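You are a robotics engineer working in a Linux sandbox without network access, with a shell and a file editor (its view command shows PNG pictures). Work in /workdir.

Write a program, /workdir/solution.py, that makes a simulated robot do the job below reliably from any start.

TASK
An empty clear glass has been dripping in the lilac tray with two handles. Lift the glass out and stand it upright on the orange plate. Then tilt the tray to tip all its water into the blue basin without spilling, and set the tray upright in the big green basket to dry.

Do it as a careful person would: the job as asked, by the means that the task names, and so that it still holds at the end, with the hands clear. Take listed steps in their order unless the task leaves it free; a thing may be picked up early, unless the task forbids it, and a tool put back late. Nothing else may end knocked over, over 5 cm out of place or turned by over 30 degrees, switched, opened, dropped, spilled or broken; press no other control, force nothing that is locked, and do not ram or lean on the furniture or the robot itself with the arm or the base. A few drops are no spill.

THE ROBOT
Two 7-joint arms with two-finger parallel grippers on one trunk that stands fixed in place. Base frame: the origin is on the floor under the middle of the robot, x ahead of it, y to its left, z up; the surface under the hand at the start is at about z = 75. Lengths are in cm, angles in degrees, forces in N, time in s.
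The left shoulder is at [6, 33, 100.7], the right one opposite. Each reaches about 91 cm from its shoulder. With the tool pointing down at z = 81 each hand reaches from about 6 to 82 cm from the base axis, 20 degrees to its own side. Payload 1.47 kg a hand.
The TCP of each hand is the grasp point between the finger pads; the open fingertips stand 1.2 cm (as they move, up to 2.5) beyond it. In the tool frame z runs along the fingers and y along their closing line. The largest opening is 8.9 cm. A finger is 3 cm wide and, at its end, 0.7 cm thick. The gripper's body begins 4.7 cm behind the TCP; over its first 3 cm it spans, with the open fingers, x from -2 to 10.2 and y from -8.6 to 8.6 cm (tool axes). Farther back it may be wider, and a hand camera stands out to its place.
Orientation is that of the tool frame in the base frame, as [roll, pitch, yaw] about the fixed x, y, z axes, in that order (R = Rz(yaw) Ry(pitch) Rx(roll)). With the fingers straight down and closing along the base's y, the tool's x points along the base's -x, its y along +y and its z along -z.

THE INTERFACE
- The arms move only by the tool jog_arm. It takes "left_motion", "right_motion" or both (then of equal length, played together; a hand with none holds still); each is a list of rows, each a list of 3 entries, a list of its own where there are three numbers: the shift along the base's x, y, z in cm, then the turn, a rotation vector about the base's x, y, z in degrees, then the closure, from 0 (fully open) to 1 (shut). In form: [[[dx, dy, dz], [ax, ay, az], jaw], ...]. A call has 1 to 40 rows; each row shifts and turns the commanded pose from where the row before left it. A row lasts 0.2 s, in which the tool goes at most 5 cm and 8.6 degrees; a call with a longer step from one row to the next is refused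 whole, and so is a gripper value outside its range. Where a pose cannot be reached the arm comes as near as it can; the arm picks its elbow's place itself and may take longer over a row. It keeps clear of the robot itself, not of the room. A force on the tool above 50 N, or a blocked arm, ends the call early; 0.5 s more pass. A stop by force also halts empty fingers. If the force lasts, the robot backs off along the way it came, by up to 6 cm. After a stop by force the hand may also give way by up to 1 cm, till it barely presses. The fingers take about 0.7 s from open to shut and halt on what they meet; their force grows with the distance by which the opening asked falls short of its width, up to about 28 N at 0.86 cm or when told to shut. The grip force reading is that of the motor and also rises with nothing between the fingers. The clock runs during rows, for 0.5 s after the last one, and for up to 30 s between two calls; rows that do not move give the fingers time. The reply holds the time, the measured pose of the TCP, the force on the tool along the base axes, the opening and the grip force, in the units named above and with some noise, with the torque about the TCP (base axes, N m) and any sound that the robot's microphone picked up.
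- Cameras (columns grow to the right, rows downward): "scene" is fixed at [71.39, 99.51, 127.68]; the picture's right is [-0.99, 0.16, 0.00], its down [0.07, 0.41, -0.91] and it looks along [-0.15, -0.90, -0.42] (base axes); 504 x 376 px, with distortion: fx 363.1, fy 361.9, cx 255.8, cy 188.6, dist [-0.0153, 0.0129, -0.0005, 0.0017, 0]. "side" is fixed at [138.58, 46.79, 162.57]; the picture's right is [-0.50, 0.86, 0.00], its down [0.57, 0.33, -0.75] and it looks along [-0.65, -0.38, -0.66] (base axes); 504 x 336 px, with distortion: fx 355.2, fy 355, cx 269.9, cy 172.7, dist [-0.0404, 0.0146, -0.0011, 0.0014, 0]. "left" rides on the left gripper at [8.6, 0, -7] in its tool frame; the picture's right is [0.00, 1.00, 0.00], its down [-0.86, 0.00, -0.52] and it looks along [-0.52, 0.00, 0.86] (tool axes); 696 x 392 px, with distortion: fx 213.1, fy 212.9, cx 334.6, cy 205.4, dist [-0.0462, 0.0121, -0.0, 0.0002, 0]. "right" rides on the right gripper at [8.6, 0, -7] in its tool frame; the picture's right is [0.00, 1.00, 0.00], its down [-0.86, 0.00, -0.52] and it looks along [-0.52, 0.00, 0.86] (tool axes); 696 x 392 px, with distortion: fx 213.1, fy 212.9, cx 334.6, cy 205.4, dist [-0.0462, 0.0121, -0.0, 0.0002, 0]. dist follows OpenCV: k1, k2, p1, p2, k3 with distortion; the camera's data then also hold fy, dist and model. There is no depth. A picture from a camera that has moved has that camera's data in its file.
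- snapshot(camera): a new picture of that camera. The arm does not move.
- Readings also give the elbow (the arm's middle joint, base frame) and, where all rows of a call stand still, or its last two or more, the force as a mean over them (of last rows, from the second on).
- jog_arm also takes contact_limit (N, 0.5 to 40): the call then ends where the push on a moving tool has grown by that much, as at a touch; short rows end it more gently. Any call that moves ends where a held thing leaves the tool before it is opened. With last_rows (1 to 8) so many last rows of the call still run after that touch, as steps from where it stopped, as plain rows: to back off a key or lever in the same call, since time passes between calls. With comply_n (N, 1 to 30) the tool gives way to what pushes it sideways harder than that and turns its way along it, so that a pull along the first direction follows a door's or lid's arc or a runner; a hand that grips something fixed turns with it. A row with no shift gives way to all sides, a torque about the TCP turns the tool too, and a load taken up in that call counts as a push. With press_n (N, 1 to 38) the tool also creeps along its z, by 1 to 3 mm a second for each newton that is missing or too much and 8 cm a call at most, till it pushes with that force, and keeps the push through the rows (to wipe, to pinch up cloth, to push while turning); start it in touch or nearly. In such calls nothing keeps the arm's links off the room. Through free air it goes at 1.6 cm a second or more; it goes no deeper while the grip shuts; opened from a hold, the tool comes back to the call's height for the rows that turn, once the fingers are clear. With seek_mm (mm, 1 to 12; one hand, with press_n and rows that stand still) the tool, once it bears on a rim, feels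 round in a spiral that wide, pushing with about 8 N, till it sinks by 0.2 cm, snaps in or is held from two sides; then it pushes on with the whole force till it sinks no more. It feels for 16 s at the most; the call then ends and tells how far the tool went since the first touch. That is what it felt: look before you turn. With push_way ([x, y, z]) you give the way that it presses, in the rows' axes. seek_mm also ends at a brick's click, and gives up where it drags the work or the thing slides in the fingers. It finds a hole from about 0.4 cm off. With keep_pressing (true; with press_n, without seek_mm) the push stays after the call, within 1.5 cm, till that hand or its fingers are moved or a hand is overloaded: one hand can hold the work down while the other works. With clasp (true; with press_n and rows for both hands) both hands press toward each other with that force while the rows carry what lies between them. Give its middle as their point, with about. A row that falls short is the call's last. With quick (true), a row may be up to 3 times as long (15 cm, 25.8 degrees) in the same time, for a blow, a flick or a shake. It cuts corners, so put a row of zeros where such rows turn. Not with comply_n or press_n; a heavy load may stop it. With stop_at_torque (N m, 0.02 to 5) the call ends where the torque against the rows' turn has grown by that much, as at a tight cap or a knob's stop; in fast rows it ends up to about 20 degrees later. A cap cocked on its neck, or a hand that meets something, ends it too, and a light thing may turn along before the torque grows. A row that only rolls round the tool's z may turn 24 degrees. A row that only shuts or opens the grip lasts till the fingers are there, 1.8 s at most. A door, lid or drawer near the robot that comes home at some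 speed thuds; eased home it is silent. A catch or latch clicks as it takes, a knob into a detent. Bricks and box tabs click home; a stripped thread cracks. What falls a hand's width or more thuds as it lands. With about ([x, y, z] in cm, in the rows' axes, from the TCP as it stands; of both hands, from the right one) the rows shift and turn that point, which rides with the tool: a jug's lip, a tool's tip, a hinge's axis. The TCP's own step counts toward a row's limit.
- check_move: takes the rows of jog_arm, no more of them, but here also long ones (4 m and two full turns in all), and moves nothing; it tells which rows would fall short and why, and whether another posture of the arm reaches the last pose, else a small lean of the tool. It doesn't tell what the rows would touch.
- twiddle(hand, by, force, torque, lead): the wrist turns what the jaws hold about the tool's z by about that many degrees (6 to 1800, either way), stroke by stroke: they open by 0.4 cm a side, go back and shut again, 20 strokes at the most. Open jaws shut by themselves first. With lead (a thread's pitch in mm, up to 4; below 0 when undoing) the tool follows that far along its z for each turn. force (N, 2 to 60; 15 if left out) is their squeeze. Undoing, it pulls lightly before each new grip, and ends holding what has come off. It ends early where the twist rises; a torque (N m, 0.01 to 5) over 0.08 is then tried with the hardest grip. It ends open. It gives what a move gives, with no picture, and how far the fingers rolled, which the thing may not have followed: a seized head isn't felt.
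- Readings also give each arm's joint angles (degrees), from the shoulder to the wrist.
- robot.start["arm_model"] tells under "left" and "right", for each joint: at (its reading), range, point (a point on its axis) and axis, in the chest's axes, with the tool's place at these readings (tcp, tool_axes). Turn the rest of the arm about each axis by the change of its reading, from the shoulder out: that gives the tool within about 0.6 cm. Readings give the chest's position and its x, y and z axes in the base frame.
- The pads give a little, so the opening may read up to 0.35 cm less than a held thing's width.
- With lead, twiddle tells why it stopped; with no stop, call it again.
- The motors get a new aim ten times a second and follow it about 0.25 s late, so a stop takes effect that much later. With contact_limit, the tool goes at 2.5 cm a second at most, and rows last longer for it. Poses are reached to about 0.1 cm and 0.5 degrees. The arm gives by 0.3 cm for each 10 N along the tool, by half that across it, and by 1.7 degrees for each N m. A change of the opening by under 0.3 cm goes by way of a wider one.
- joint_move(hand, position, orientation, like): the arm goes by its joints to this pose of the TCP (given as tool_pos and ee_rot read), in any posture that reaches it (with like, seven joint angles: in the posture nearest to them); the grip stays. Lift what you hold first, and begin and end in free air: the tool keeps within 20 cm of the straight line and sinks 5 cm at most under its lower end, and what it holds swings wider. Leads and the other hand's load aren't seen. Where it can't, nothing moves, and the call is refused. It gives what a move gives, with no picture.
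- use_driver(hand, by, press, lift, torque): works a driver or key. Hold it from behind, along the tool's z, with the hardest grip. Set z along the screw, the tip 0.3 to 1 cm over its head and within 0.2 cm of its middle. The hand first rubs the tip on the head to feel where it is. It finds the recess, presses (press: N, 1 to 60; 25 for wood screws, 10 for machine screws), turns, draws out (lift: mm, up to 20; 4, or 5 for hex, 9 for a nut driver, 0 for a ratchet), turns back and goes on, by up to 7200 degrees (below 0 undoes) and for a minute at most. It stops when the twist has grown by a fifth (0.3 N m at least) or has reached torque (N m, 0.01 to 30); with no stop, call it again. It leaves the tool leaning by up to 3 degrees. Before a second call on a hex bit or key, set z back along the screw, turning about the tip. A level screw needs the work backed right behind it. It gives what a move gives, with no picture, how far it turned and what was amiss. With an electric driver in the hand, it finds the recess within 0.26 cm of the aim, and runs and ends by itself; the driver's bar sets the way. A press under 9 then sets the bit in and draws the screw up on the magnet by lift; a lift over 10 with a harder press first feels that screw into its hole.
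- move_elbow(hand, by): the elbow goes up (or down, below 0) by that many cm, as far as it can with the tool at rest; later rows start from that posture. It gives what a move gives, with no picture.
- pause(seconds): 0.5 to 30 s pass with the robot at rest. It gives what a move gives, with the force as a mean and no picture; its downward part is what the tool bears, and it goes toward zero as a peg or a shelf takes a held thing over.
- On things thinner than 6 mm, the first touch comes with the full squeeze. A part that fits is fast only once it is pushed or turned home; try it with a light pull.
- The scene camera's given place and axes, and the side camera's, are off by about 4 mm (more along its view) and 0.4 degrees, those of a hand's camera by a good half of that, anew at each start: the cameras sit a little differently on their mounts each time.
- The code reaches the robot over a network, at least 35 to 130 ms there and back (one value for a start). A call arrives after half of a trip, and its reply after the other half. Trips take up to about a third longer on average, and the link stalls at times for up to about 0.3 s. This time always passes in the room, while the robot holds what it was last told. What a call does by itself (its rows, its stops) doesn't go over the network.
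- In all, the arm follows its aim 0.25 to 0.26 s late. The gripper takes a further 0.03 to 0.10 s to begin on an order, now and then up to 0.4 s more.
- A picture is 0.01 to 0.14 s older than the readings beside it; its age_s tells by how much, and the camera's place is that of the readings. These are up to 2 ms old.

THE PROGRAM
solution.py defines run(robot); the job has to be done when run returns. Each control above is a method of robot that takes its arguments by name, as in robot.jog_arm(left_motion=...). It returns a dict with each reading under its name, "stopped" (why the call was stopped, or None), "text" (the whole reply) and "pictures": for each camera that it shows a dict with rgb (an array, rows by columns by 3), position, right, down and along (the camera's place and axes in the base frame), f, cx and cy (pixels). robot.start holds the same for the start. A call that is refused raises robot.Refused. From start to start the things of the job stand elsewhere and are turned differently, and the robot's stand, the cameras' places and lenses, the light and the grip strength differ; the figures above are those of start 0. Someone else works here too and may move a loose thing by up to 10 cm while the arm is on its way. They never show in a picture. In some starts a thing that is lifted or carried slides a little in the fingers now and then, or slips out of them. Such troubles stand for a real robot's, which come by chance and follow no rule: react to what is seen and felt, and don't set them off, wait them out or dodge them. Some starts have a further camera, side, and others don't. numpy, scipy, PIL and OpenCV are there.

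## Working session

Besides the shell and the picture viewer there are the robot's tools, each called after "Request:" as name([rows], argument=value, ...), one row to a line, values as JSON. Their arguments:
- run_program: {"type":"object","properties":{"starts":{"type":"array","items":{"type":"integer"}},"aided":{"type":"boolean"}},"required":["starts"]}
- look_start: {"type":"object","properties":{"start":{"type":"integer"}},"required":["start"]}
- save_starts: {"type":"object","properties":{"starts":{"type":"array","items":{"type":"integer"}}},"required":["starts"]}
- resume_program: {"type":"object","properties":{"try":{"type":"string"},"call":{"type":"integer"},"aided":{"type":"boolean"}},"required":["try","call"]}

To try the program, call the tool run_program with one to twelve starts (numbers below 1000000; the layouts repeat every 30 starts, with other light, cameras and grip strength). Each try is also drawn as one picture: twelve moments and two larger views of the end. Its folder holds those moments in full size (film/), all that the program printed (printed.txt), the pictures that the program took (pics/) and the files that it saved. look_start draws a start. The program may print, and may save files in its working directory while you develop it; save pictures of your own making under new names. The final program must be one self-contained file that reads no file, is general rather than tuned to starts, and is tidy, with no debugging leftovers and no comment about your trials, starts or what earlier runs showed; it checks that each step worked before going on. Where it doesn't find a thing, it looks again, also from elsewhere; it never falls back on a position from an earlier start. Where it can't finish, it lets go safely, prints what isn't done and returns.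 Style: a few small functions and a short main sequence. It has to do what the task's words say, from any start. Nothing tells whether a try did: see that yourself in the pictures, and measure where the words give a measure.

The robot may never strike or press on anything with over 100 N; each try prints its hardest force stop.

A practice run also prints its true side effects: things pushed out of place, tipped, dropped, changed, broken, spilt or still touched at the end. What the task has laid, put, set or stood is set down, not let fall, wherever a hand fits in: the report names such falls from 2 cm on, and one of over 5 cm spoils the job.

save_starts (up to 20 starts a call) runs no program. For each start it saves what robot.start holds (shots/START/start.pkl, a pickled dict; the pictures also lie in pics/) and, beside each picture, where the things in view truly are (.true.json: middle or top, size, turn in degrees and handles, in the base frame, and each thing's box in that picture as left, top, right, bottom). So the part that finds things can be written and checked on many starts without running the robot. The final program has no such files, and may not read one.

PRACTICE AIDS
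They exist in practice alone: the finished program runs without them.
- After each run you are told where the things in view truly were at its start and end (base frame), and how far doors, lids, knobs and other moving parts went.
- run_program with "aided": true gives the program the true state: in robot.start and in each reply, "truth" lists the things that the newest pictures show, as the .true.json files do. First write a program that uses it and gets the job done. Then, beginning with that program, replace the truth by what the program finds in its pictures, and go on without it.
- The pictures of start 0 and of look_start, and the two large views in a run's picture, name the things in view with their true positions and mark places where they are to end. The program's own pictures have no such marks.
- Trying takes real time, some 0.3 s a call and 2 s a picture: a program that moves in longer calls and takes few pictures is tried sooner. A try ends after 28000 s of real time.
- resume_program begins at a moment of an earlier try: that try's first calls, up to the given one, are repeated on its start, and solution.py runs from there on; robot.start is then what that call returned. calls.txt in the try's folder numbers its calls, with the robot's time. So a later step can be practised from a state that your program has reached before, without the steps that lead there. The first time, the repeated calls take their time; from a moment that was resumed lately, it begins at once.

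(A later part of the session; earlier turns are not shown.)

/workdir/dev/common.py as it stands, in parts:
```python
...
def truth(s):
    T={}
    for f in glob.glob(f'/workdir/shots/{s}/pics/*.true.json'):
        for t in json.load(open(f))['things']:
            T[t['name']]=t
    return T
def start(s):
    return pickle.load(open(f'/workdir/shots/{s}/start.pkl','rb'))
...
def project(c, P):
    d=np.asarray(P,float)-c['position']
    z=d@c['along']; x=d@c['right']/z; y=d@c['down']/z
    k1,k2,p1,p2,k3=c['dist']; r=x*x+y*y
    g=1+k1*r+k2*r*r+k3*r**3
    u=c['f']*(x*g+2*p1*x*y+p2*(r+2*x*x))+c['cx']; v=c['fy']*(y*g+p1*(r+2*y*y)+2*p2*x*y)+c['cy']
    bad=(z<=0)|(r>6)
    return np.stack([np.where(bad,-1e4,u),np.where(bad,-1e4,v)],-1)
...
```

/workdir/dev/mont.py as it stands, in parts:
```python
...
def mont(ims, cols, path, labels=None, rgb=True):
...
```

View /workdir/dev/v/m1.png

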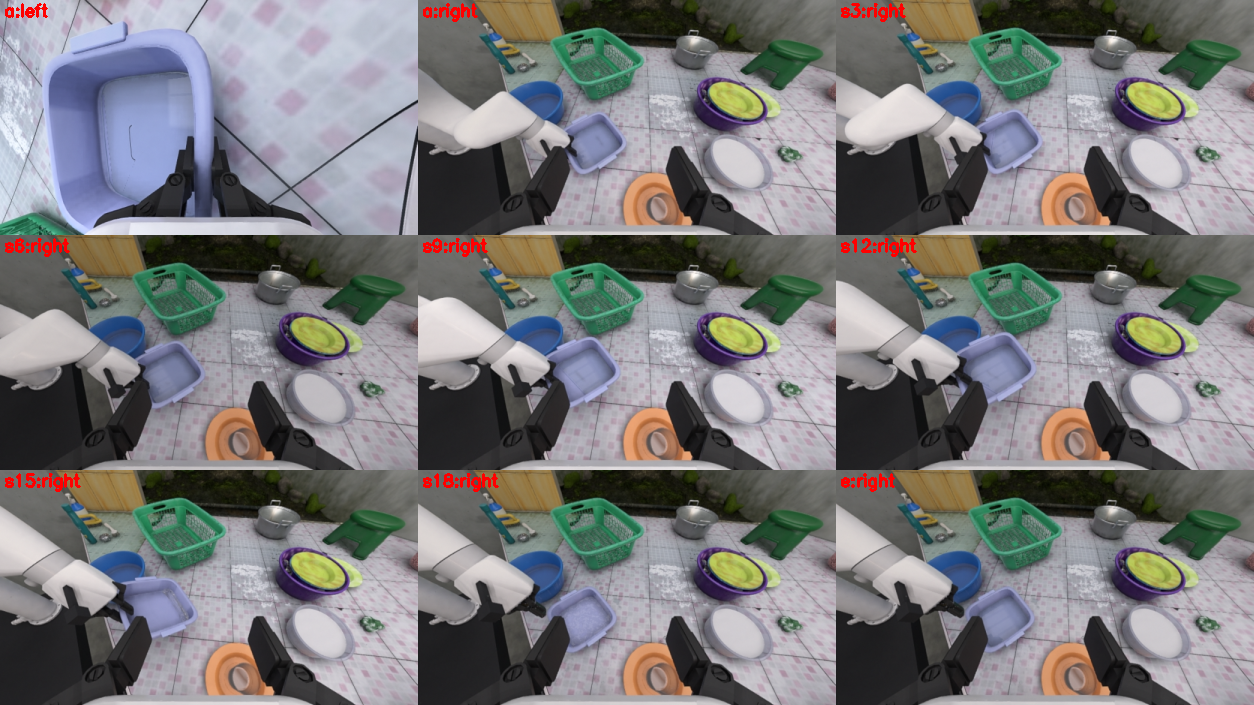

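```bash
cd /workdir; cp dev/aided.py solution.py; cd dev; cat mont.py; cat > data.py <<'E'
from common import *
def runs(pats=('007_*','008_*','009_*')):
    out=[]
    for p in pats:
        out+=sorted(glob.glob(f'/workdir/runs/{p}/log.pkl'), key=lambda f:int(f.split('start')[1].split('/')[0]))
    return out
def entries(pats=('007_*','008_*','009_*'), tags=None):
    for f in runs(pats):
        name=f.split('/')[-2]
        for e in pickle.load(open(f,'rb')):
            if tags is None or e['tag'] in tags or e['tag']+':'+e['cam'] in tags:
                e['run']=name; yield e
def starts():
    for s in range(40):
        st=start(s); T=truth(s)
        for c,p in st['pictures'].items():
            yield dict(run='s%d'%s, tag='start', cam=c, pic=p, truth=T)
E
python - <<'E'
from data import *; from mont import *
S={}
for s in range(40):
    for n,t in truth(s).items():
        S.setdefault(n,set()).add(tuple(t.get('size',[])))
print(S)
E=[e for e in entries(tags=['park:left'])]
print(len(E), E[0]['pic'].keys(), E[0]['truth']['deep tray'])
mont([cv2.resize(e['pic']['rgb'],None,fx=.42,fy=.42,interpolation=cv2.INTER_AREA) for e in E],5,'/workdir/dev/v/m1.png',[e['run'] for e in E])
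E
```

```text
import cv2, numpy as np
def mont(ims, cols, path, labels=None, rgb=True):
    h=max(i.shape[0] for i in ims); w=max(i.shape[1] for i in ims)
    rows=(len(ims)+cols-1)//cols
    M=np.zeros((rows*h,cols*w,3),np.uint8)
    for k,i in enumerate(ims):
        if i.ndim==2: i=np.dstack([i]*3)
        i=np.ascontiguousarray(i[...,::-1] if rgb else i).copy()
        if labels: cv2.putText(i,str(labels[k]),(4,16),0,0.55,(0,0,255),2)
        M[k//cols*h:k//cols*h+i.shape[0],k%cols*w:k%cols*w+i.shape[1]]=i
    cv2.imwrite(path,M)
{'tumbler': {(8.0, 7.8, 9.2)}, 'deep plate': {(22.4, 22.4, 3.1)}, 'deep tray': {(22.2, 24.2, 6.2)}, 'rinsing basin': {(28.0, 28.0, 10.6)}, 'basket': {(25.0, 39.0)}, 'enamel mug': {(11.8, 8.6, 8.0)}}
25 dict_keys(['position', 'right', 'down', 'along', 'f', 'cx', 'cy', 'fy', 'dist', 'model', 'age_s', 'rgb']) {'name': 'deep tray', 'centre': [55.0, -3.0, 78.1], 'size': [22.2, 24.2, 6.2], 'yaw': 0.0, 'tilt': 0, 'foot_top_z': [75.0, 81.1]}
```

View /workdir/dev/v/m1.png

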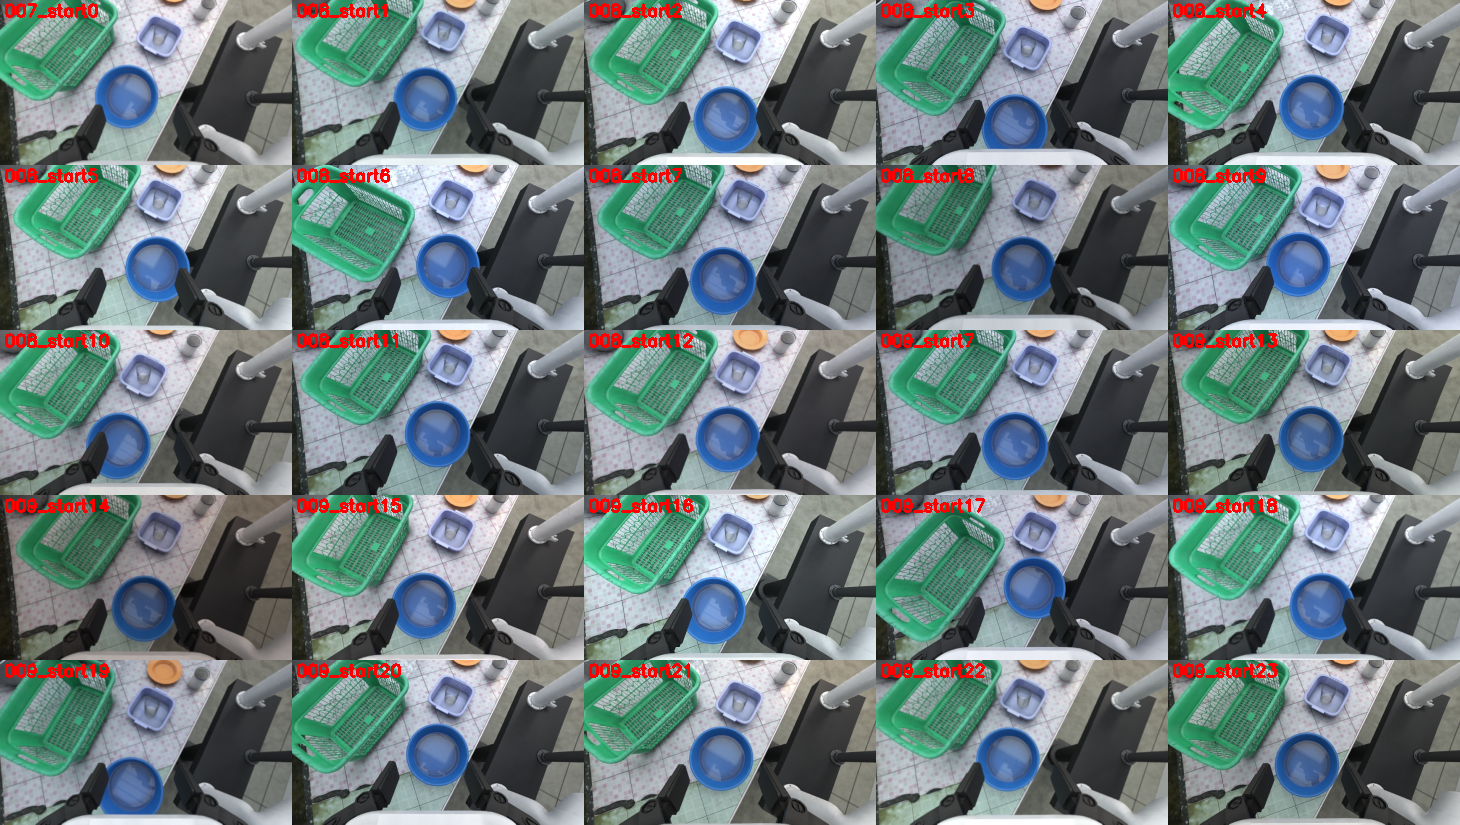

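```bash
cd /workdir/dev; cat > colstat.py <<'E'
from data import *; from mont import *
def ring(hx,hy,n,z,N=96):
    t=np.arange(N)*2*np.pi/N
    return np.c_[hx*np.sign(np.cos(t))*abs(np.cos(t))**(2/n),hy*np.sign(np.sin(t))*abs(np.sin(t))**(2/n),np.full(N,z)]
def rz(a): c,s=np.cos(np.radians(a)),np.sin(np.radians(a)); return np.array([[c,-s,0],[s,c,0],[0,0,1]])
M={'deep tray':(10.3,10.3,6,6.1),'deep plate':(10,10,2,2.8),'rinsing basin':(13,13,2,10.4),'basket':(18,26,6,16.4)}
def hull(e,name,k=1.0):
    t=e['truth'][name]; c=np.array(t.get('centre',t.get('top'))); hx,hy,n,z=M[name]
    P=ring(hx*k,hy*k,n,z)@rz(t['yaw']).T+[c[0],c[1],75]
    uv=project(e['pic'],P); m=np.zeros(e['pic']['rgb'].shape[:2],np.uint8)
    if (uv>-5000).all(): cv2.fillPoly(m,[np.round(uv).astype(np.int32)],1)
    return m>0
def chroma(rgb):
    l=np.log(cv2.GaussianBlur(rgb.astype(np.float32),(0,0),.8)+12)
    return np.dstack([l[...,0]-l[...,1], l[...,2]-l[...,1]]), l.mean(2)
def balance(rgb):
    c,l=chroma(rgb); s=c[::4,::4][(l[::4,::4]>np.percentile(l,50))&(rgb[::4,::4].max(2)<252)]
    m=np.zeros(2)
    for r in (.2,.12,.08): m=np.median(s[np.linalg.norm(s-m,axis=1)<r],axis=0)
    return m
if __name__=='__main__':
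    cols={'deep tray':(200,0,200),'deep plate':(255,120,0),'rinsing basin':(0,0,255),'basket':(0,160,0)}
    ims=[np.full((700,700,3),255,np.uint8) for _ in range(2)]; W=[]
    rng=np.random.default_rng(0)
    for e in list(entries(tags=['park:left','over:right','tray:left','basket:left','start:left','start:right','watch']))+[e for e in starts() if e['cam'] in('left','right')]:
        c,l=chroma(e['pic']['rgb']); w=balance(e['pic']['rgb']); W.append(w)
        rest=l>np.log(60)
        for n in M:
            if n not in e['truth']: continue
            rest&=~hull(e,n,1.4)
        for k,cc in enumerate([c,c-w]):
            for n,m in [(n,hull(e,n)&(l>np.log(60))) for n in M if n in e['truth']]+[(None,rest)]:
                s=cc[m]
                if len(s)<200: continue
                s=s[rng.integers(len(s),size=40 if n else 150)]
                p=np.clip((s*300+350).astype(int),0,699); ims[k][699-p[:,1],p[:,0]]=cols.get(n,(0,0,0))
    for im in ims:
        for g in np.arange(-1,1.01,.2):
            v=int(g*300+350); im[699-v,::6]=128; im[::6,v]=128
    W=np.array(W); print(W.mean(0),W.std(0),W.min(0),W.max(0))
    mont(ims,2,'/workdir/dev/v/m1.png')
E
python colstat.py
```

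```text
[-0.02737235  0.05058561] [0.02716526 0.02373715] [-0.12161684  0.00049186] [0.04916334 0.1147933 ]
```

View /workdir/dev/v/m1.png

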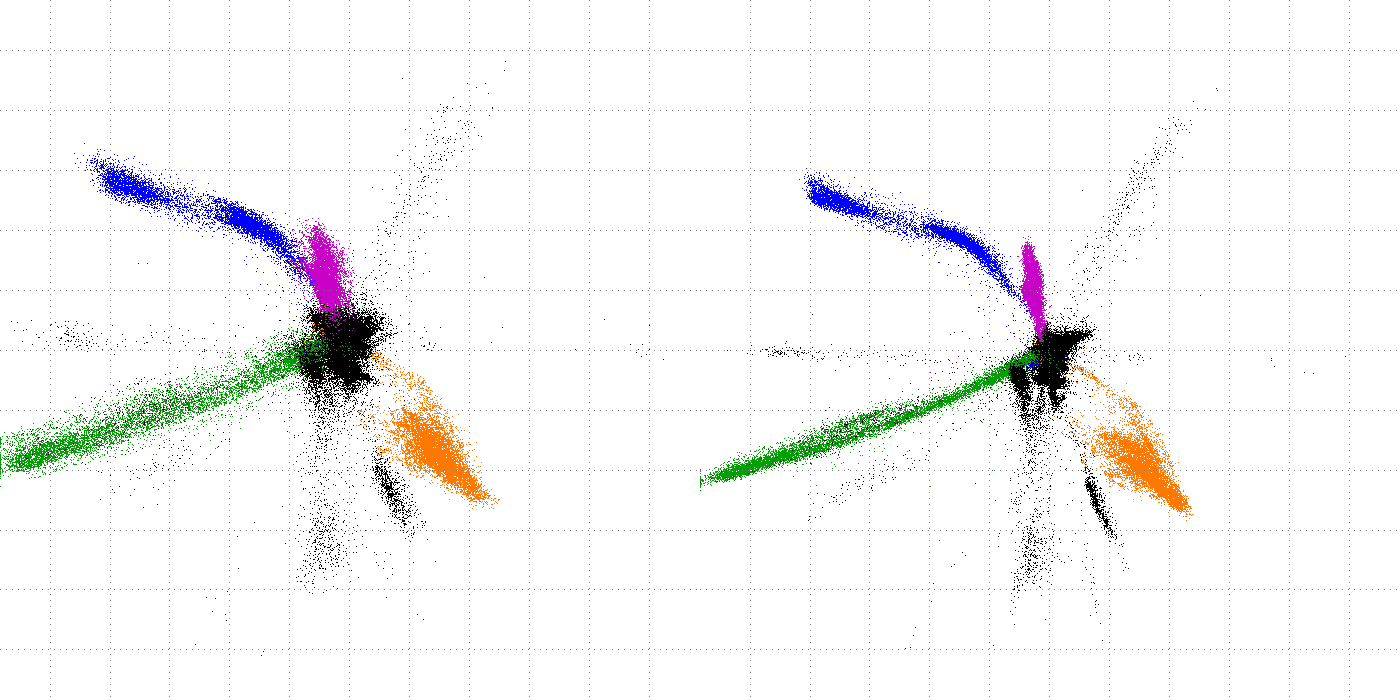

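```bash
cd /workdir/dev; python - <<'E'
from data import *; from mont import *
ims=[];lab=[]
for e in entries(pats=('008_start[1248]','009_start1[469]'),tags=['start:right','over:right','near:right','down:right','lift','plate','stood','watch']):
    g=np.array(e['truth']['tumbler']['centre']); uv=project(e['pic'],g); d=np.linalg.norm(g-e['pic']['position']); h=213*9/d
    M=np.array([[h/90,0,uv[0]-h],[0,h/90,uv[1]-h]])
    ims.append(cv2.warpAffine(e['pic']['rgb'],M,(180,180),flags=cv2.WARP_INVERSE_MAP|cv2.INTER_CUBIC)); lab.append(e['tag'])
mont(ims,8,'/workdir/dev/v/m1.png',lab)
E
```

```text
(no output)
```

View /workdir/dev/v/m1.png

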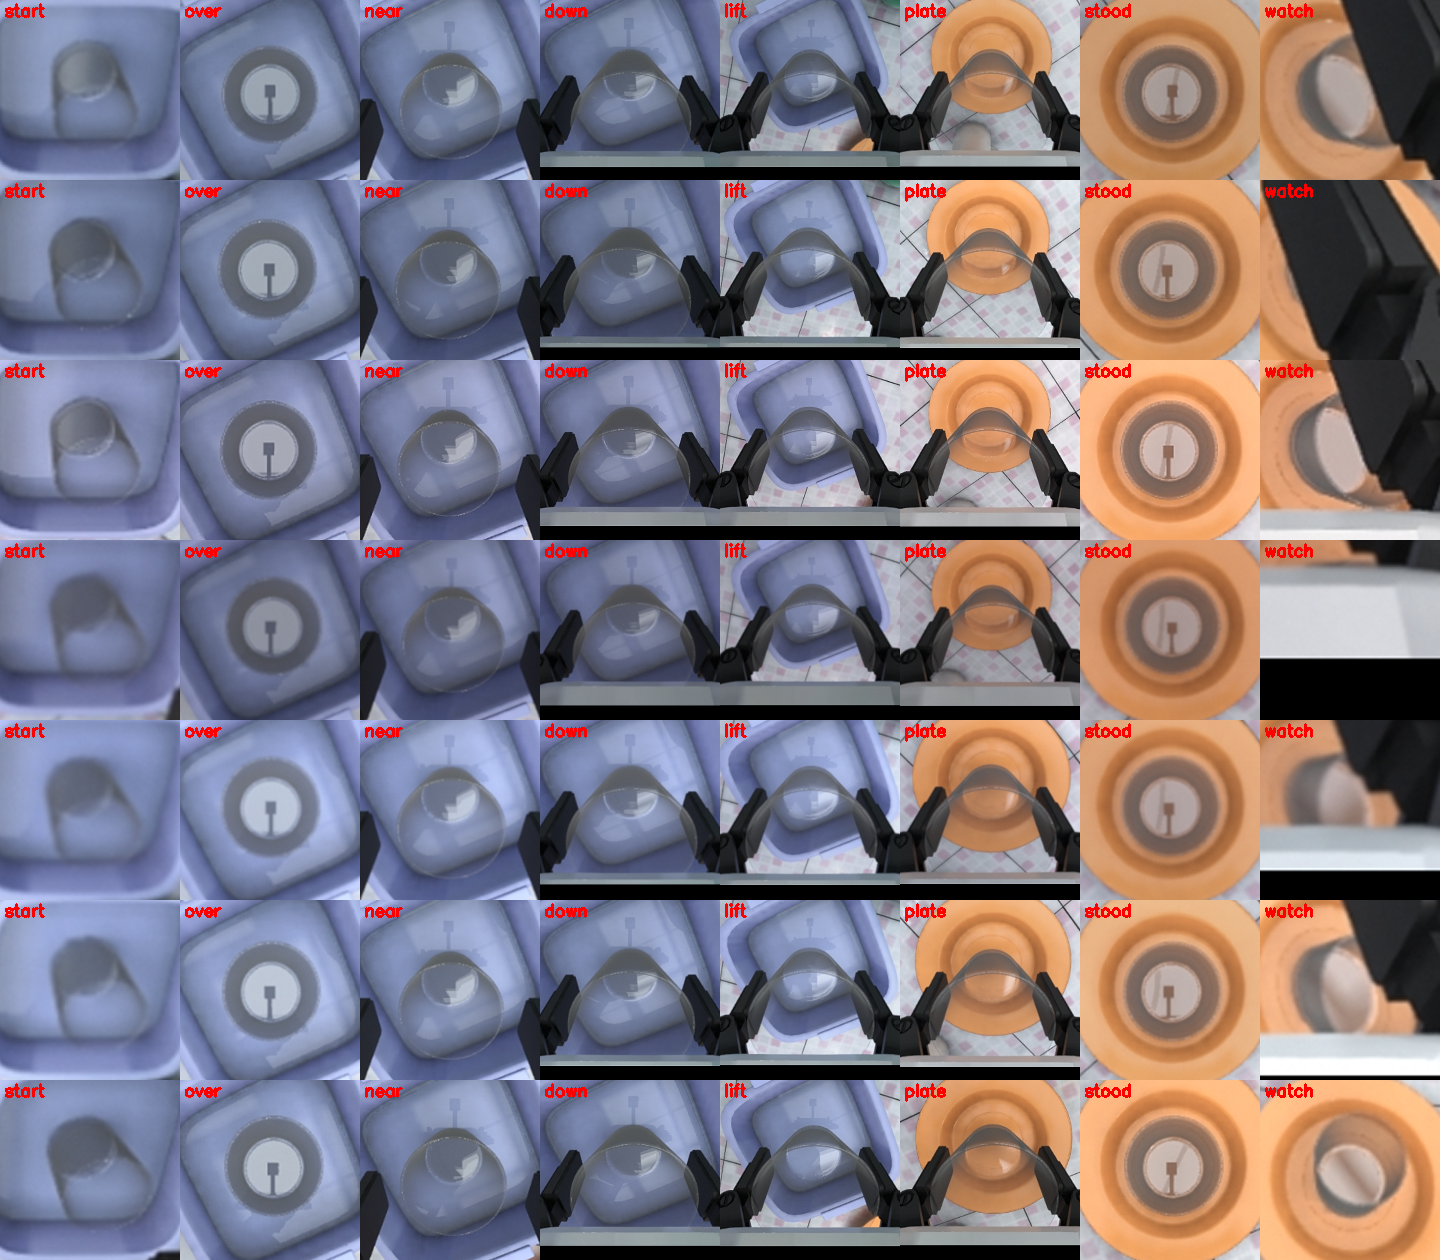

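```bash
cd /workdir/dev; cat > see.py <<'E'
from collections import namedtuple
import cv2
import numpy as np
from scipy.spatial.transform import Rotation

TABLE = 75.0
def turn(axis, degrees):
    return Rotation.from_euler(axis, degrees, degrees=True).as_matrix()
def pose(place, axes=None):
    T = np.eye(4); T[:3, 3] = place
    if axes is not None: T[:3, :3] = axes
    return T
def apply(T, points):
    return np.asarray(points) @ T[:3, :3].T + T[:3, 3]
def unit(v):
    return v / (np.linalg.norm(v, axis=-1, keepdims=True) + 1e-9)

def ring(half_x, half_y, z, power=2.0):
    a = np.linspace(0, 2 * np.pi, 72, endpoint=False)
    c, s = np.cos(a), np.sin(a)
    r = (abs(c) ** power + abs(s) ** power) ** (-1 / power)
    return np.c_[half_x * r * c, half_y * r * s, np.full(len(a), z)]

Thing = namedtuple('Thing', 'name rings hue full yaws')
GLASS = Thing('glass', [ring(4.0, 4.0, 9.2), ring(3.1, 3.1, 0)], None, None, [0])
PLATE = Thing('plate', [ring(11.2, 11.2, 3.0)], -50, 0.3, [0])
BASIN = Thing('basin', [ring(14, 14, 10.4), ring(11, 11, 0)], 146, 0.5, [0])
TRAY = Thing('tray', [ring(11, 11, 5.9, 6), ring(11, 11, 5.3, 6), ring(9.3, 9.3, 0.3, 6)], 103, 0.14, range(-45, 45, 10))
BASKET = Thing('basket', [ring(19.2, 27.2, 16.3, 7), ring(14, 21, 0.3, 7)], 201, 0.5, range(-90, 90, 6))

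def logs(rgb):
    return np.log(cv2.GaussianBlur(rgb.astype(np.float32), (0, 0), 0.8) + 12)

def white_of(rgb):
    bright = logs(rgb).reshape(-1, 3)[::7]
    bright = bright[bright.mean(1) > np.median(bright.mean(1))]
    white = np.zeros(3)
    for spread in (0.15, 0.09, 0.06):
        white = np.median(bright[(bright - white).std(1) < spread / 2], axis=0)
    return white.astype(np.float32)

class View:
    def __init__(self, picture, white, on_hand=True):
        self.picture = picture
        self.place = np.array(picture['position'], float)
        self.axes = np.array([picture[k] for k in ('right', 'down', 'along')], float)
        self.logs = logs(picture['rgb']) - white
        hidden = cv2.dilate(np.uint8(self.logs.max(2) < -1.05), np.ones((5, 5)))
        if on_hand:
            hidden[-38:] = 1
        self.logs[hidden > 0] = np.nan

    def likeness(self, thing, points):
        local = (points - self.place) @ self.axes.T
        flat = local[..., :2] / np.maximum(local[..., 2:], 0.01)
        r2 = np.minimum((flat ** 2).sum(-1, keepdims=True), 9)
        p = self.picture
        uv = flat * (1 + p['dist'][0] * r2 + p['dist'][1] * r2 ** 2) * [p['f'], p['fy']] + [p['cx'], p['cy']]
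        seen = cv2.remap(self.logs, np.float32(uv.clip(-9, 9999)), None, cv2.INTER_LINEAR, borderValue=(np.nan,) * 3)
        if thing.hue is None:
            return -seen.max(-1) / 0.3
        tint = (seen[..., 0] - seen[..., 1] + 1j * (seen[..., 2] - seen[..., 1])) * np.exp(-1j * np.radians(thing.hue))
        return np.clip((tint.real - 2 * abs(tint.imag)) / thing.full, 0, 1)

def search(views, thing, around=(65, 0), reach=70):
    cell = 0.25 if thing is GLASS else 1.0
    rim = thing.rings[0]
    steps = np.arange(-reach - 35 * cell, reach + 35 * cell, cell)
    grid = np.stack(np.broadcast_arrays(steps[:, None] + around[0], steps + around[1], TABLE + rim[0, 2]), -1)
    plans = [cv2.blur(v.likeness(thing, grid), (1, 1)) for v in views]
    best, n = (0, None), len(steps) - 70
    for yaw in thing.yaws:
        edge = (rim @ turn('z', yaw).T)[:, :2]
        out = unit(np.roll(edge, -1, 0) - np.roll(edge, 1, 0)) @ [[0, -1], [1, 0]]
        inner, outer = (np.round(edge / cell + side * out + 35).astype(int) for side in (-1.2, 1.2))
        score = sum(np.nan_to_num(p[a:a + n, b:b + n] - p[c:c + n, d:d + n]).clip(-1, 1) for p in plans for (a, b), (c, d) in zip(inner, outer))
        i, j = np.unravel_index(score.argmax(), score.shape)
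        if score[i, j] > best[0]:
            best = score[i, j], pose([*grid[i + 35, j + 35, :2], TABLE], turn('z', yaw))
    return best[1]

def outline(view, thing, T):
    points = apply(T, np.vstack(thing.rings))
    middle = points.mean(0)
    local = (points - view.place) @ view.axes.T
    corners = points[cv2.convexHull(np.float32(local[:, :2] / np.maximum(local[:, 2:], 0.5)), returnPoints=False).ravel()]
    loop = np.vstack([corners, corners[:1]])
    way = np.r_[0, np.cumsum(np.linalg.norm(np.diff(loop, axis=0), axis=1))]
    at = np.linspace(0, way[-1], 120, endpoint=False)
    edge = np.stack([np.interp(at, way, loop[:, k]) for k in range(3)], -1)
    out = unit(np.cross(np.roll(edge, -1, 0) - np.roll(edge, 1, 0), edge - view.place))
    return edge, out * np.sign(((edge - middle) * out).sum(1))[:, None]

def edges(view, thing, T, span):
    edge, out = outline(view, thing, T)
    steps = np.linspace(-1.4, 1.4, 57) * span
    values = view.likeness(thing, edge[:, None] + out[:, None] * steps[:, None])
    sums = np.cumsum(np.nan_to_num(values), 1)
    drop = (2 * sums[:, 8:-8] - sums[:, :-16] - sums[:, 16:]) / 8
    known = ~np.isnan(values).any(1)
    return edge[known], out[known], (steps[8:-8] + 0.025 * span)[drop.argmax(1)][known], drop.max(1)[known]

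ON_TABLE = np.array([1e-3, 1e-3, 1e6, 1e9, 1e9, 1.0])
def refine(views, thing, T, stiffness=ON_TABLE, spans=(2.5, 1.6, 1.0, 0.7, 0.7)):
    moved = np.zeros(6)
    for span in spans:
        span *= 0.5 if thing is GLASS else 1
        edge, out, offset, drop = map(np.concatenate, zip(*(edges(v, thing, T, span) for v in views)))
        J = np.c_[out, np.cross(edge - T[:3, 3], out)]
        step = np.zeros(6)
        for _ in range(5):
            weight = np.clip(drop * 2 - 0.3, 0, 1) / (1 + ((offset - J @ step) / (0.25 * span)) ** 2) ** 2
            step = np.linalg.solve(J.T * weight @ J + np.diag(stiffness), J.T * weight @ offset - stiffness * moved)
        moved += step
        T = pose(T[:3, 3] + step[:3], Rotation.from_rotvec(step[3:]).as_matrix() @ T[:3, :3])
    good = (drop > 0.25) & (abs(offset - J @ step) < 0.45 * span)
    return T, good.sum() / 120, good.mean() if len(good) else 0, (edge, out, offset, drop, good)
E
cat > evsee.py <<'E'
import sys, time
from data import *; from mont import *
import see
from see import *
NAME={'glass':'tumbler','plate':'deep plate','basin':'rinsing basin','tray':'deep tray','basket':'basket'}
TH={t.name:t for t in (GLASS,PLATE,BASIN,TRAY,BASKET)}
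def true_pose(e,thing):
    t=e['truth'][NAME[thing.name]]; c=t.get('centre',t.get('top'))
    return pose([c[0],c[1],TABLE+(.4 if thing is GLASS else 0)],turn('z',t['yaw']))
def views(pats=('007_*','008_*','009_*'), tags=None):
    W={}
    for e in entries(pats):
        k=e['run'],e['cam']
        if k not in W: W[k]=white_of(e['pic']['rgb'])
        if tags is None or e['tag'] in tags or e['tag']+':'+e['cam'] in tags:
            e['view']=View(e['pic'],W[k],e['cam'] in('left','right')); yield e
def draw(e,info,sc=1):
    im=cv2.resize(e['pic']['rgb'],None,fx=sc,fy=sc,interpolation=cv2.INTER_CUBIC).copy(); edge,out,off,drop,good=info
    for p,q,g in zip(project(e['pic'],edge),project(e['pic'],edge+out*off[:,None]),good):
        cv2.circle(im,tuple(np.round((p+.5)*sc-.5).astype(int).tolist()),1,(255,255,0),-1)
        cv2.circle(im,tuple(np.round((q+.5)*sc-.5).astype(int).tolist()),1,(0,0,0) if g else (255,0,0),-1)
    return im
if __name__=='__main__':
    jobs=[a.split('/') for a in sys.argv[1:]]
    R={}
    for e in views(tags=[j[0] for j in jobs]):
        for tag,name in jobs:
            if tag not in (e['tag'],e['tag']+':'+e['cam']): continue
            th=TH[name]; G=true_pose(e,th); t0=time.time()
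            T=search([e['view']],th,*((G[:2,3]+[1.3,-2.1],10) if th is GLASS else ()))
            if T is None: print('none',e['run'],tag,name); continue
            if th is GLASS: T[2,3]+=.4
            c=np.linalg.norm(T[:2,3]-G[:2,3])
            T,n,q,info=refine([e['view']],th,T)
            sym={'tray':90,'basket':180}.get(name,1e-9); dy=(np.degrees(np.arctan2(T[1,0],T[0,0])-np.arctan2(G[1,0],G[0,0]))+sym/2)%sym-sym/2
            R.setdefault((tag,name),[]).append([*(T[:2,3]-G[:2,3]),dy,n,q,c,time.time()-t0])
            if np.linalg.norm(T[:2,3]-G[:2,3])>1: print('bad',e['run'],tag,name,np.round(R[tag,name][-1],2))
    np.set_printoptions(precision=2,suppress=True,linewidth=200)
    for k,v in R.items():
        v=np.array(v); print(k,len(v),'mean',v[:,:3].mean(0),'sd',v[:,:3].std(0),'max',abs(v[:,:3]).max(0),'n',v[:,3].min().round(2),v[:,3].mean().round(2),'q',v[:,4].min().round(2),v[:,4].mean().round(2),'coarse',v[:,5].max().round(1),'t',v[:,6].mean().round(2))
E
python evsee.py over/glass near/glass stood/glass over/tray over/plate plate/plate lift/plate start:right/plate start:right/tray start:left/tray start:left/basin start:left/basket park/basin park/basket basket/basket basket/basin tray/tray tray2/tray watch/basin watch/basket start:scene/tray start:scene/basket start:scene/basin start:scene/plate 2>&1 | cut -c1-220
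```

```text
none 007_start0 park basin
none 007_start0 park basket
none 007_start0 over tray
none 007_start0 over plate
none 007_start0 near glass
none 007_start0 lift plate
none 007_start0 plate plate
none 007_start0 watch basin
none 007_start0 watch basket
none 007_start0 basket basket
none 007_start0 basket basin
none 007_start0 tray tray
none 007_start0 tray2 tray
bad 008_start1 start:scene plate [-0.35  1.19 -0.    0.73  0.73  1.14  0.03]
none 008_start1 start:left tray
none 008_start1 start:left basin
none 008_start1 start:left basket
none 008_start1 park basin
none 008_start1 park basket
none 008_start1 over tray
none 008_start1 over plate
none 008_start1 near glass
none 008_start1 lift plate
none 008_start1 plate plate
none 008_start1 watch basin
none 008_start1 watch basket
none 008_start1 basket basket
none 008_start1 basket basin
none 008_start1 tray tray
none 008_start1 tray2 tray
bad 008_start2 start:scene basket [2.340e+00 2.326e+01 8.965e+01 5.000e-02 1.000e-01 2.110e+01 6.400e-01]
none 008_start2 start:right tray
none 008_start2 start:left tray
none 008_start2 start:left basin
none 008_start2 start:left basket
none 008_start2 park basin
none 008_start2 park basket
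none 008_start2 over tray
none 008_start2 over plate
none 008_start2 near glass
none 008_start2 lift plate
none 008_start2 plate plate
none 008_start2 watch basin
none 008_start2 watch basket
none 008_start2 basket basket
none 008_start2 basket basin
none 008_start2 tray tray
none 008_start2 tray2 tray
bad 008_start3 start:scene basket [  4.17  26.58 -89.17   0.09   0.23  23.35   0.56]
bad 008_start3 start:scene plate [-2.42  3.52 -0.    0.26  0.26  3.86  0.04]
bad 008_start3 start:right tray [ 10.   -77.    45.     0.     0.    77.65   0.13]
none 008_start3 start:left tray
none 008_start3 start:left basin
none 008_start3 start:left basket
none 008_start3 park basin
none 008_start3 park basket
none 008_start3 over tray
none 008_start3 over plate
none 008_start3 near glass
none 008_start3 lift plate
none 008_start3 plate plate
none 008_start3 watch basin
none 008_start3 watch basket
none 008_start3 basket basket
none 008_start3 basket basin
none 008_start3 tray tray
none 008_start3 tray2 tray
none 008_start4 start:scene tray
none 008_start4 start:scene basket
none 008_start4 start:scene basin
none 008_start4 start:scene plate
none 008_start4 start:right tray
bad 008_start4 start:left tray [ 79.   -61.    15.     0.     0.    99.81   0.17]
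none 008_start4 start:left basin
none 008_start4 start:left basket
none 008_start4 park basin
none 008_start4 park basket
none 008_start4 over tray
none 008_start4 over plate
none 008_start4 near glass
none 008_start4 lift plate
none 008_start4 plate plate
none 008_start4 watch basin
none 008_start4 watch basket
none 008_start4 basket basket
none 008_start4 basket basin
none 008_start4 tray tray
none 008_start4 tray2 tray
bad 008_start5 start:scene basket [ 6.940e+00  2.638e+01 -8.912e+01  6.000e-02  1.900e-01  2.159e+01
  5.700e-01]
bad 008_start5 start:scene basin [-2.033e+01 -1.230e+00 -0.000e+00  2.000e-02  2.000e-02  2.037e+01
  4.000e-02]
bad 008_start5 start:scene plate [-0.63 -0.96 -0.    0.68  0.68  0.86  0.04]
bad 008_start5 start:left tray [ 78.   -64.   -15.     0.     0.   100.9    0.16]
none 008_start5 start:left basin
none 008_start5 start:left basket
none 008_start5 park basin
none 008_start5 park basket
none 008_start5 over tray
none 008_start5 over plate
none 008_start5 near glass
none 008_start5 lift plate
none 008_start5 plate plate
none 008_start5 watch basin
none 008_start5 watch basket
none 008_start5 basket basket
none 008_start5 basket basin
none 008_start5 tray tray
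none 008_start5 tray2 tray
bad 008_start6 start:scene basket [-9.43 17.48 26.87  0.09  0.17 20.81  0.47]
none 008_start6 start:left tray
none 008_start6 start:left basin
none 008_start6 start:left basket
none 008_start6 park basin
none 008_start6 park basket
none 008_start6 over tray
none 008_start6 over plate
none 008_start6 near glass
none 008_start6 lift plate
none 008_start6 plate plate
none 008_start6 watch basin
none 008_start6 watch basket
none 008_start6 basket basket
none 008_start6 basket basin
none 008_start6 tray tray
none 008_start6 tray2 tray
none 008_start7 start:scene tray
none 008_start7 start:scene basket
none 008_start7 start:scene basin
none 008_start7 start:scene plate
bad 008_start7 start:right plate [-1.04  0.26 -0.    0.88  1.    0.81  0.04]
bad 008_start7 start:left tray [ 77.   -65.   -15.     0.     0.   100.77   0.21]
bad 008_start7 start:left basin [ 7.6400e+01 -9.5600e+01 -0.0000e+00  0.0000e+00  0.0000e+00  1.2238e+02
  5.0000e-02]
none 008_start7 start:left basket
none 008_start7 park basin
none 008_start7 park basket
none 008_start7 over tray
none 008_start7 over plate
none 008_start7 near glass
none 008_start7 lift plate
none 008_start7 over tray
none 008_start7 over plate
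none 008_start7 near glass
none 008_start7 over tray
none 008_start7 over plate
none 008_start7 near glass
none 008_start7 plate plate
bad 008_start7 stood glass [ 0.65 -4.4  -0.    0.08  0.08  5.11  0.03]
none 008_start7 watch basin
none 008_start7 watch basket
none 008_start7 basket basket
none 008_start7 basket basin
none 008_start7 tray tray
none 008_start7 tray2 tray
bad 008_start8 start:scene tray [1.67 6.5  0.18 0.21 0.21 9.22 0.24]
bad 008_start8 start:scene basket [ 8.33  7.96 87.62  0.19  0.43 12.16  0.5 ]
bad 008_start8 start:scene basin [-1.228e+01 -7.680e+00 -0.000e+00  1.000e-02  2.000e-02  1.387e+01
  4.000e-02]
bad 008_start8 start:scene plate [2.14 0.86 0.   0.62 0.62 5.   0.03]
bad 008_start8 start:right plate [-0.88  0.95  0.    0.69  0.85  1.26  0.03]
none 008_start8 start:right tray
none 008_start8 start:left tray
none 008_start8 start:left basin
none 008_start8 start:left basket
none 008_start8 park basin
none 008_start8 park basket
none 008_start8 over tray
none 008_start8 over plate
none 008_start8 near glass
none 008_start8 lift plate
none 008_start8 plate plate
none 008_start8 watch basin
none 008_start8 watch basket
none 008_start8 basket basket
none 008_start8 basket basin
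none 008_start8 tray tray
none 008_start8 tray2 tray
none 008_start9 start:scene tray
none 008_start9 start:scene basket
none 008_start9 start:scene basin
none 008_start9 start:scene plate
none 008_start9 start:left tray
none 008_start9 start:left basin
none 008_start9 start:left basket
none 008_start9 park basin
none 008_start9 park basket
none 008_start9 over tray
none 008_start9 over plate
none 008_start9 near glass
none 008_start9 lift plate
none 008_start9 plate plate
none 008_start9 watch basin
none 008_start9 watch basket
none 008_start9 basket basket
none 008_start9 basket basin
none 008_start9 tray tray
none 008_start9 tray2 tray
none 008_start10 start:scene tray
none 008_start10 start:scene basket
none 008_start10 start:scene basin
none 008_start10 start:scene plate
bad 008_start10 start:right plate [-0.9   0.5  -0.    0.75  0.95  0.71  0.04]
none 008_start10 start:left tray
none 008_start10 start:left basin
none 008_start10 start:left basket
none 008_start10 park basin
none 008_start10 park basket
none 008_start10 over tray
none 008_start10 over plate
none 008_start10 near glass
none 008_start10 lift plate
none 008_start10 plate plate
none 008_start10 watch basin
none 008_start10 watch basket
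none 008_start10 basket basket
none 008_start10 basket basin
none 008_start10 tray tray
none 008_start10 tray2 tray
none 008_start11 start:scene tray
none 008_start11 start:scene basket
none 008_start11 start:scene basin
none 008_start11 start:scene plate
bad 008_start11 start:right tray [  2.32 -47.27   0.07   0.05   0.05  48.04   0.14]
none 008_start11 start:left tray
none 008_start11 start:left basin
none 008_start11 start:left basket
none 008_start11 park basin
none 008_start11 park basket
none 008_start11 over tray
none 008_start11 over plate
none 008_start11 near glass
none 008_start11 lift plate
none 008_start11 plate plate
none 008_start11 watch basin
none 008_start11 watch basket
none 008_start11 basket basket
none 008_start11 basket basin
none 008_start11 tray tray
none 008_start11 tray2 tray
none 008_start12 start:scene tray
none 008_start12 start:scene basket
none 008_start12 start:scene basin
none 008_start12 start:scene plate
none 008_start12 start:right tray
none 008_start12 start:left tray
none 008_start12 start:left basin
none 008_start12 start:left basket
none 008_start12 park basin
none 008_start12 park basket
none 008_start12 over tray
none 008_start12 over plate
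none 008_start12 near glass
none 008_start12 lift plate
none 008_start12 plate plate
none 008_start12 watch basin
none 008_start12 watch basket
none 008_start12 basket basket
none 008_start12 basket basin
none 008_start12 tray tray
none 008_start12 tray2 tray
none 009_start7 start:scene tray
none 009_start7 start:scene basket
none 009_start7 start:scene basin
none 009_start7 start:scene plate
bad 009_start7 start:right plate [-1.04  0.26 -0.    0.88  1.    0.81  0.03]
bad 009_start7 start:left tray [ 77.   -65.   -15.     0.     0.   100.77   0.22]
bad 009_start7 start:left basin [ 7.6400e+01 -9.5600e+01 -0.0000e+00  0.0000e+00  0.0000e+00  1.2238e+02
  5.0000e-02]
none 009_start7 start:left basket
none 009_start7 park basin
none 009_start7 park basket
none 009_start7 over tray
none 009_start7 over plate
none 009_start7 near glass
none 009_start7 lift plate
none 009_start7 plate plate
none 009_start7 watch basin
none 009_start7 watch basket
none 009_start7 basket basket
none 009_start7 basket basin
none 009_start7 tray tray
none 009_start7 tray2 tray
bad 009_start13 start:scene basket [ 7.93 16.78 81.31  0.17  0.41 18.97  0.63]
bad 009_start13 start:right plate [  2.7  -26.3    0.     0.     0.    26.44   0.05]
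none 009_start13 start:right tray
bad 009_start13 start:left tray [ 76.   -62.   -25.     0.     0.    98.08   0.21]
none 009_start13 start:left basin
none 009_start13 start:left basket
none 009_start13 park basin
none 009_start13 park basket
none 009_start13 over tray
none 009_start13 over plate
none 009_start13 near glass
none 009_start13 lift plate
none 009_start13 plate plate
none 009_start13 watch basin
none 009_start13 watch basket
none 009_start13 basket basket
none 009_start13 basket basin
none 009_start13 tray tray
none 009_start13 tray2 tray
bad 009_start14 start:scene basket [ 2.740e+00  2.353e+01 -8.921e+01  8.000e-02  1.400e-01  2.022e+01
  5.500e-01]
bad 009_start14 start:left tray [ 78.   -63.   -35.     0.     0.   100.26   0.22]
bad 009_start14 start:left basin [ 6.1600e+01 -1.0460e+02  0.0000e+00  0.0000e+00  0.0000e+00  1.2139e+02
  4.0000e-02]
none 009_start14 start:left basket
none 009_start14 park basin
none 009_start14 park basket
none 009_start14 over tray
none 009_start14 over plate
none 009_start14 near glass
none 009_start14 lift plate
none 009_start14 plate plate
none 009_start14 watch basin
none 009_start14 watch basket
none 009_start14 basket basket
none 009_start14 basket basin
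none 009_start14 tray tray
none 009_start14 tray2 tray
bad 009_start15 start:scene tray [ -4.53  43.12 -29.85   0.27   0.31  43.29   0.21]
bad 009_start15 start:scene basket [ 43.8  -96.4  -77.     0.     0.   105.88   0.47]
bad 009_start15 start:scene basin [0.35 1.84 0.   0.32 0.41 2.53 0.05]
bad 009_start15 start:scene plate [-4.196e+01 -3.897e+01  0.000e+00  0.000e+00  0.000e+00  5.690e+01
  4.000e-02]
bad 009_start15 start:right plate [  6.3  -29.6   -0.     0.     0.    30.26   0.05]
none 009_start15 start:right tray
none 009_start15 start:left tray
none 009_start15 start:left basin
none 009_start15 start:left basket
none 009_start15 park basin
none 009_start15 park basket
none 009_start15 over tray
none 009_start15 over plate
none 009_start15 near glass
none 009_start15 lift plate
none 009_start15 plate plate
none 009_start15 watch basin
none 009_start15 watch basket
none 009_start15 basket basket
none 009_start15 basket basin
none 009_start15 tray tray
none 009_start15 tray2 tray
bad 009_start16 start:scene tray [-0.97 -0.39  0.59  0.6   0.6   1.41  0.23]
bad 009_start16 start:scene basket [-0.26  8.95 -2.32  0.25  0.42 10.2   0.58]
bad 009_start16 start:scene plate [-1.07 -1.33  0.    0.68  0.68  1.36  0.04]
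none 009_start16 start:left tray
none 009_start16 start:left basin
none 009_start16 start:left basket
none 009_start16 park basin
none 009_start16 park basket
none 009_start16 over tray
none 009_start16 over plate
none 009_start16 near glass
none 009_start16 lift plate
none 009_start16 plate plate
none 009_start16 watch basin
none 009_start16 watch basket
none 009_start16 basket basket
none 009_start16 basket basin
none 009_start16 tray tray
none 009_start16 tray2 tray
none 009_start17 start:scene tray
none 009_start17 start:scene basket
none 009_start17 start:scene basin
none 009_start17 start:scene plate
bad 009_start17 start:right tray [12.52 -5.38 44.1   0.    0.   15.26  0.16]
none 009_start17 start:left tray
none 009_start17 start:left basin
none 009_start17 start:left basket
none 009_start17 park basin
none 009_start17 park basket
none 009_start17 over tray
none 009_start17 over plate
none 009_start17 near glass
none 009_start17 lift plate
none 009_start17 plate plate
none 009_start17 watch basin
none 009_start17 watch basket
none 009_start17 basket basket
none 009_start17 basket basin
none 009_start17 tray tray
none 009_start17 tray2 tray
none 009_start17 tray tray
none 009_start17 tray2 tray
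bad 009_start18 start:scene tray [ 0.   -1.35 -0.71  0.65  0.65  1.    0.15]
bad 009_start18 start:scene basket [  6.04  21.39 -88.11   0.12   0.21  20.12   0.45]
bad 009_start18 start:scene basin [3.60e+01 1.92e+01 0.00e+00 0.00e+00 0.00e+00 4.08e+01 3.00e-02]
bad 009_start18 start:scene plate [ 0.13 -2.96 -0.    0.66  0.66  3.28  0.03]
bad 009_start18 start:right tray [  1.67   0.43 -29.8    0.13   0.13   3.     0.14]
none 009_start18 start:left tray
none 009_start18 start:left basin
none 009_start18 start:left basket
none 009_start18 park basin
none 009_start18 park basket
none 009_start18 over tray
none 009_start18 over plate
none 009_start18 near glass
none 009_start18 lift plate
none 009_start18 plate plate
none 009_start18 watch basin
none 009_start18 watch basket
none 009_start18 basket basket
none 009_start18 basket basin
none 009_start18 tray tray
none 009_start18 tray2 tray
none 009_start19 start:scene tray
none 009_start19 start:scene basket
none 009_start19 start:scene basin
none 009_start19 start:scene plate
bad 009_start19 start:right plate [  5.7  -46.3   -0.     0.     0.    46.65   0.05]
none 009_start19 start:right tray
bad 009_start19 start:left tray [ 78.   -63.    45.     0.     0.   100.26   0.21]
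none 009_start19 start:left basin
none 009_start19 start:left basket
none 009_start19 park basin
none 009_start19 park basket
none 009_start19 over tray
none 009_start19 over plate
none 009_start19 near glass
none 009_start19 lift plate
none 009_start19 plate plate
none 009_start19 watch basin
none 009_start19 watch basket
none 009_start19 basket basket
none 009_start19 basket basin
none 009_start19 tray tray
none 009_start19 tray2 tray
none 009_start20 start:scene tray
none 009_start20 start:scene basket
none 009_start20 start:scene basin
none 009_start20 start:scene plate
none 009_start20 start:right tray
none 009_start20 start:left tray
none 009_start20 start:left basin
none 009_start20 start:left basket
none 009_start20 park basin
none 009_start20 park basket
none 009_start20 over tray
none 009_start20 over plate
none 009_start20 near glass
none 009_start20 lift plate
none 009_start20 plate plate
none 009_start20 watch basin
none 009_start20 watch basket
none 009_start20 basket basket
none 009_start20 basket basin
none 009_start20 tray tray
none 009_start20 tray2 tray
none 009_start21 start:scene tray
none 009_start21 start:scene basket
none 009_start21 start:scene basin
none 009_start21 start:scene plate
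bad 009_start21 start:right tray [-1.13 -0.9  -6.55  0.48  0.48  3.16  0.14]
none 009_start21 start:left tray
none 009_start21 start:left basin
none 009_start21 start:left basket
none 009_start21 park basin
none 009_start21 park basket
none 009_start21 over tray
none 009_start21 over plate
none 009_start21 near glass
none 009_start21 lift plate
none 009_start21 plate plate
none 009_start21 watch basin
none 009_start21 watch basket
none 009_start21 basket basket
none 009_start21 basket basin
none 009_start21 tray tray
none 009_start21 tray2 tray
bad 009_start22 start:scene basket [ 8.63 15.4  82.39  0.18  0.36 17.46  0.48]
bad 009_start22 start:scene plate [ 0.71 -1.08 -0.    0.68  0.68  1.61  0.04]
none 009_start22 start:right tray
none 009_start22 start:left tray
none 009_start22 start:left basin
none 009_start22 start:left basket
none 009_start22 park basin
none 009_start22 park basket
none 009_start22 over tray
none 009_start22 over plate
none 009_start22 near glass
none 009_start22 lift plate
none 009_start22 plate plate
none 009_start22 watch basin
none 009_start22 watch basket
none 009_start22 basket basket
none 009_start22 basket basin
none 009_start22 tray tray
none 009_start22 tray2 tray
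none 009_start23 start:scene tray
none 009_start23 start:scene basket
none 009_start23 start:scene basin
none 009_start23 start:scene plate
none 009_start23 start:right tray
bad 009_start23 start:left tray [ 79.08 -63.92 -44.96   0.     0.   101.67   0.15]
none 009_start23 start:left basin
none 009_start23 start:left basket
none 009_start23 park basin
none 009_start23 park basket
none 009_start23 over tray
none 009_start23 over plate
none 009_start23 near glass
none 009_start23 lift plate
none 009_start23 plate plate
none 009_start23 watch basin
none 009_start23 watch basket
none 009_start23 basket basket
none 009_start23 basket basin
none 009_start23 tray tray
none 009_start23 tray2 tray
('over', 'glass') 27 mean [0.07 0.03 0.  ] sd [0.26 0.28 0.  ] max [0.55 0.52 0.  ] n 0.22 0.48 q 0.22 0.48 coarse 0.7 t 0.03
('stood', 'glass') 25 mean [ 0.07 -0.11 -0.  ] sd [0.29 0.91 0.  ] max [0.65 4.4  0.  ] n 0.08 0.48 q 0.08 0.48 coarse 5.1 t 0.03
('start:scene', 'tray') 12 mean [-0.34  4.   -2.6 ] sd [ 1.43 11.95  8.28] max [ 4.53 43.12 29.85] n 0.21 0.48 q 0.21 0.49 coarse 43.3 t 0.19
('start:scene', 'basket') 12 mean [ 6.73  7.66 -5.71] sd [12.2  32.29 74.72] max [43.8  96.4  89.65] n 0.0 0.14 q 0.0 0.28 coarse 105.9 t 0.53
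('start:scene', 'basin') 12 mean [ 0.33  1.12 -0.  ] sd [12.45  5.91  0.  ] max [36.  19.2  0. ] n 0.0 0.37 q 0.0 0.46 coarse 40.8 t 0.04
('start:scene', 'plate') 12 mean [-3.54 -3.37 -0.  ] sd [11.63 10.84  0.  ] max [41.96 38.97  0.  ] n 0.0 0.58 q 0.0 0.58 coarse 56.9 t 0.04
('start:right', 'plate') 24 mean [ 0.13 -3.99 -0.  ] sd [ 1.91 11.78  0.  ] max [ 6.3 46.3  0. ] n 0.0 0.72 q 0.0 0.81 coarse 46.6 t 0.04
('start:right', 'tray') 14 mean [ 1.56 -9.34  3.57] sd [ 4.09 22.32 18.37] max [12.52 77.   45.  ] n 0.0 0.44 q 0.0 0.45 coarse 77.6 t 0.17
('start:left', 'tray') 8 mean [ 77.76 -63.36 -11.25] sd [ 0.98  1.31 26.89] max [79.08 65.   45.  ] n 0.0 0.0 q 0.0 0.0 coarse 101.7 t 0.19
('start:left', 'basin') 3 mean [ 71.47 -98.6    0.  ] sd [6.98 4.24 0.  ] max [ 76.4 104.6   0. ] n 0.0 0.0 q 0.0 0.0 coarse 122.4 t 0.05
```

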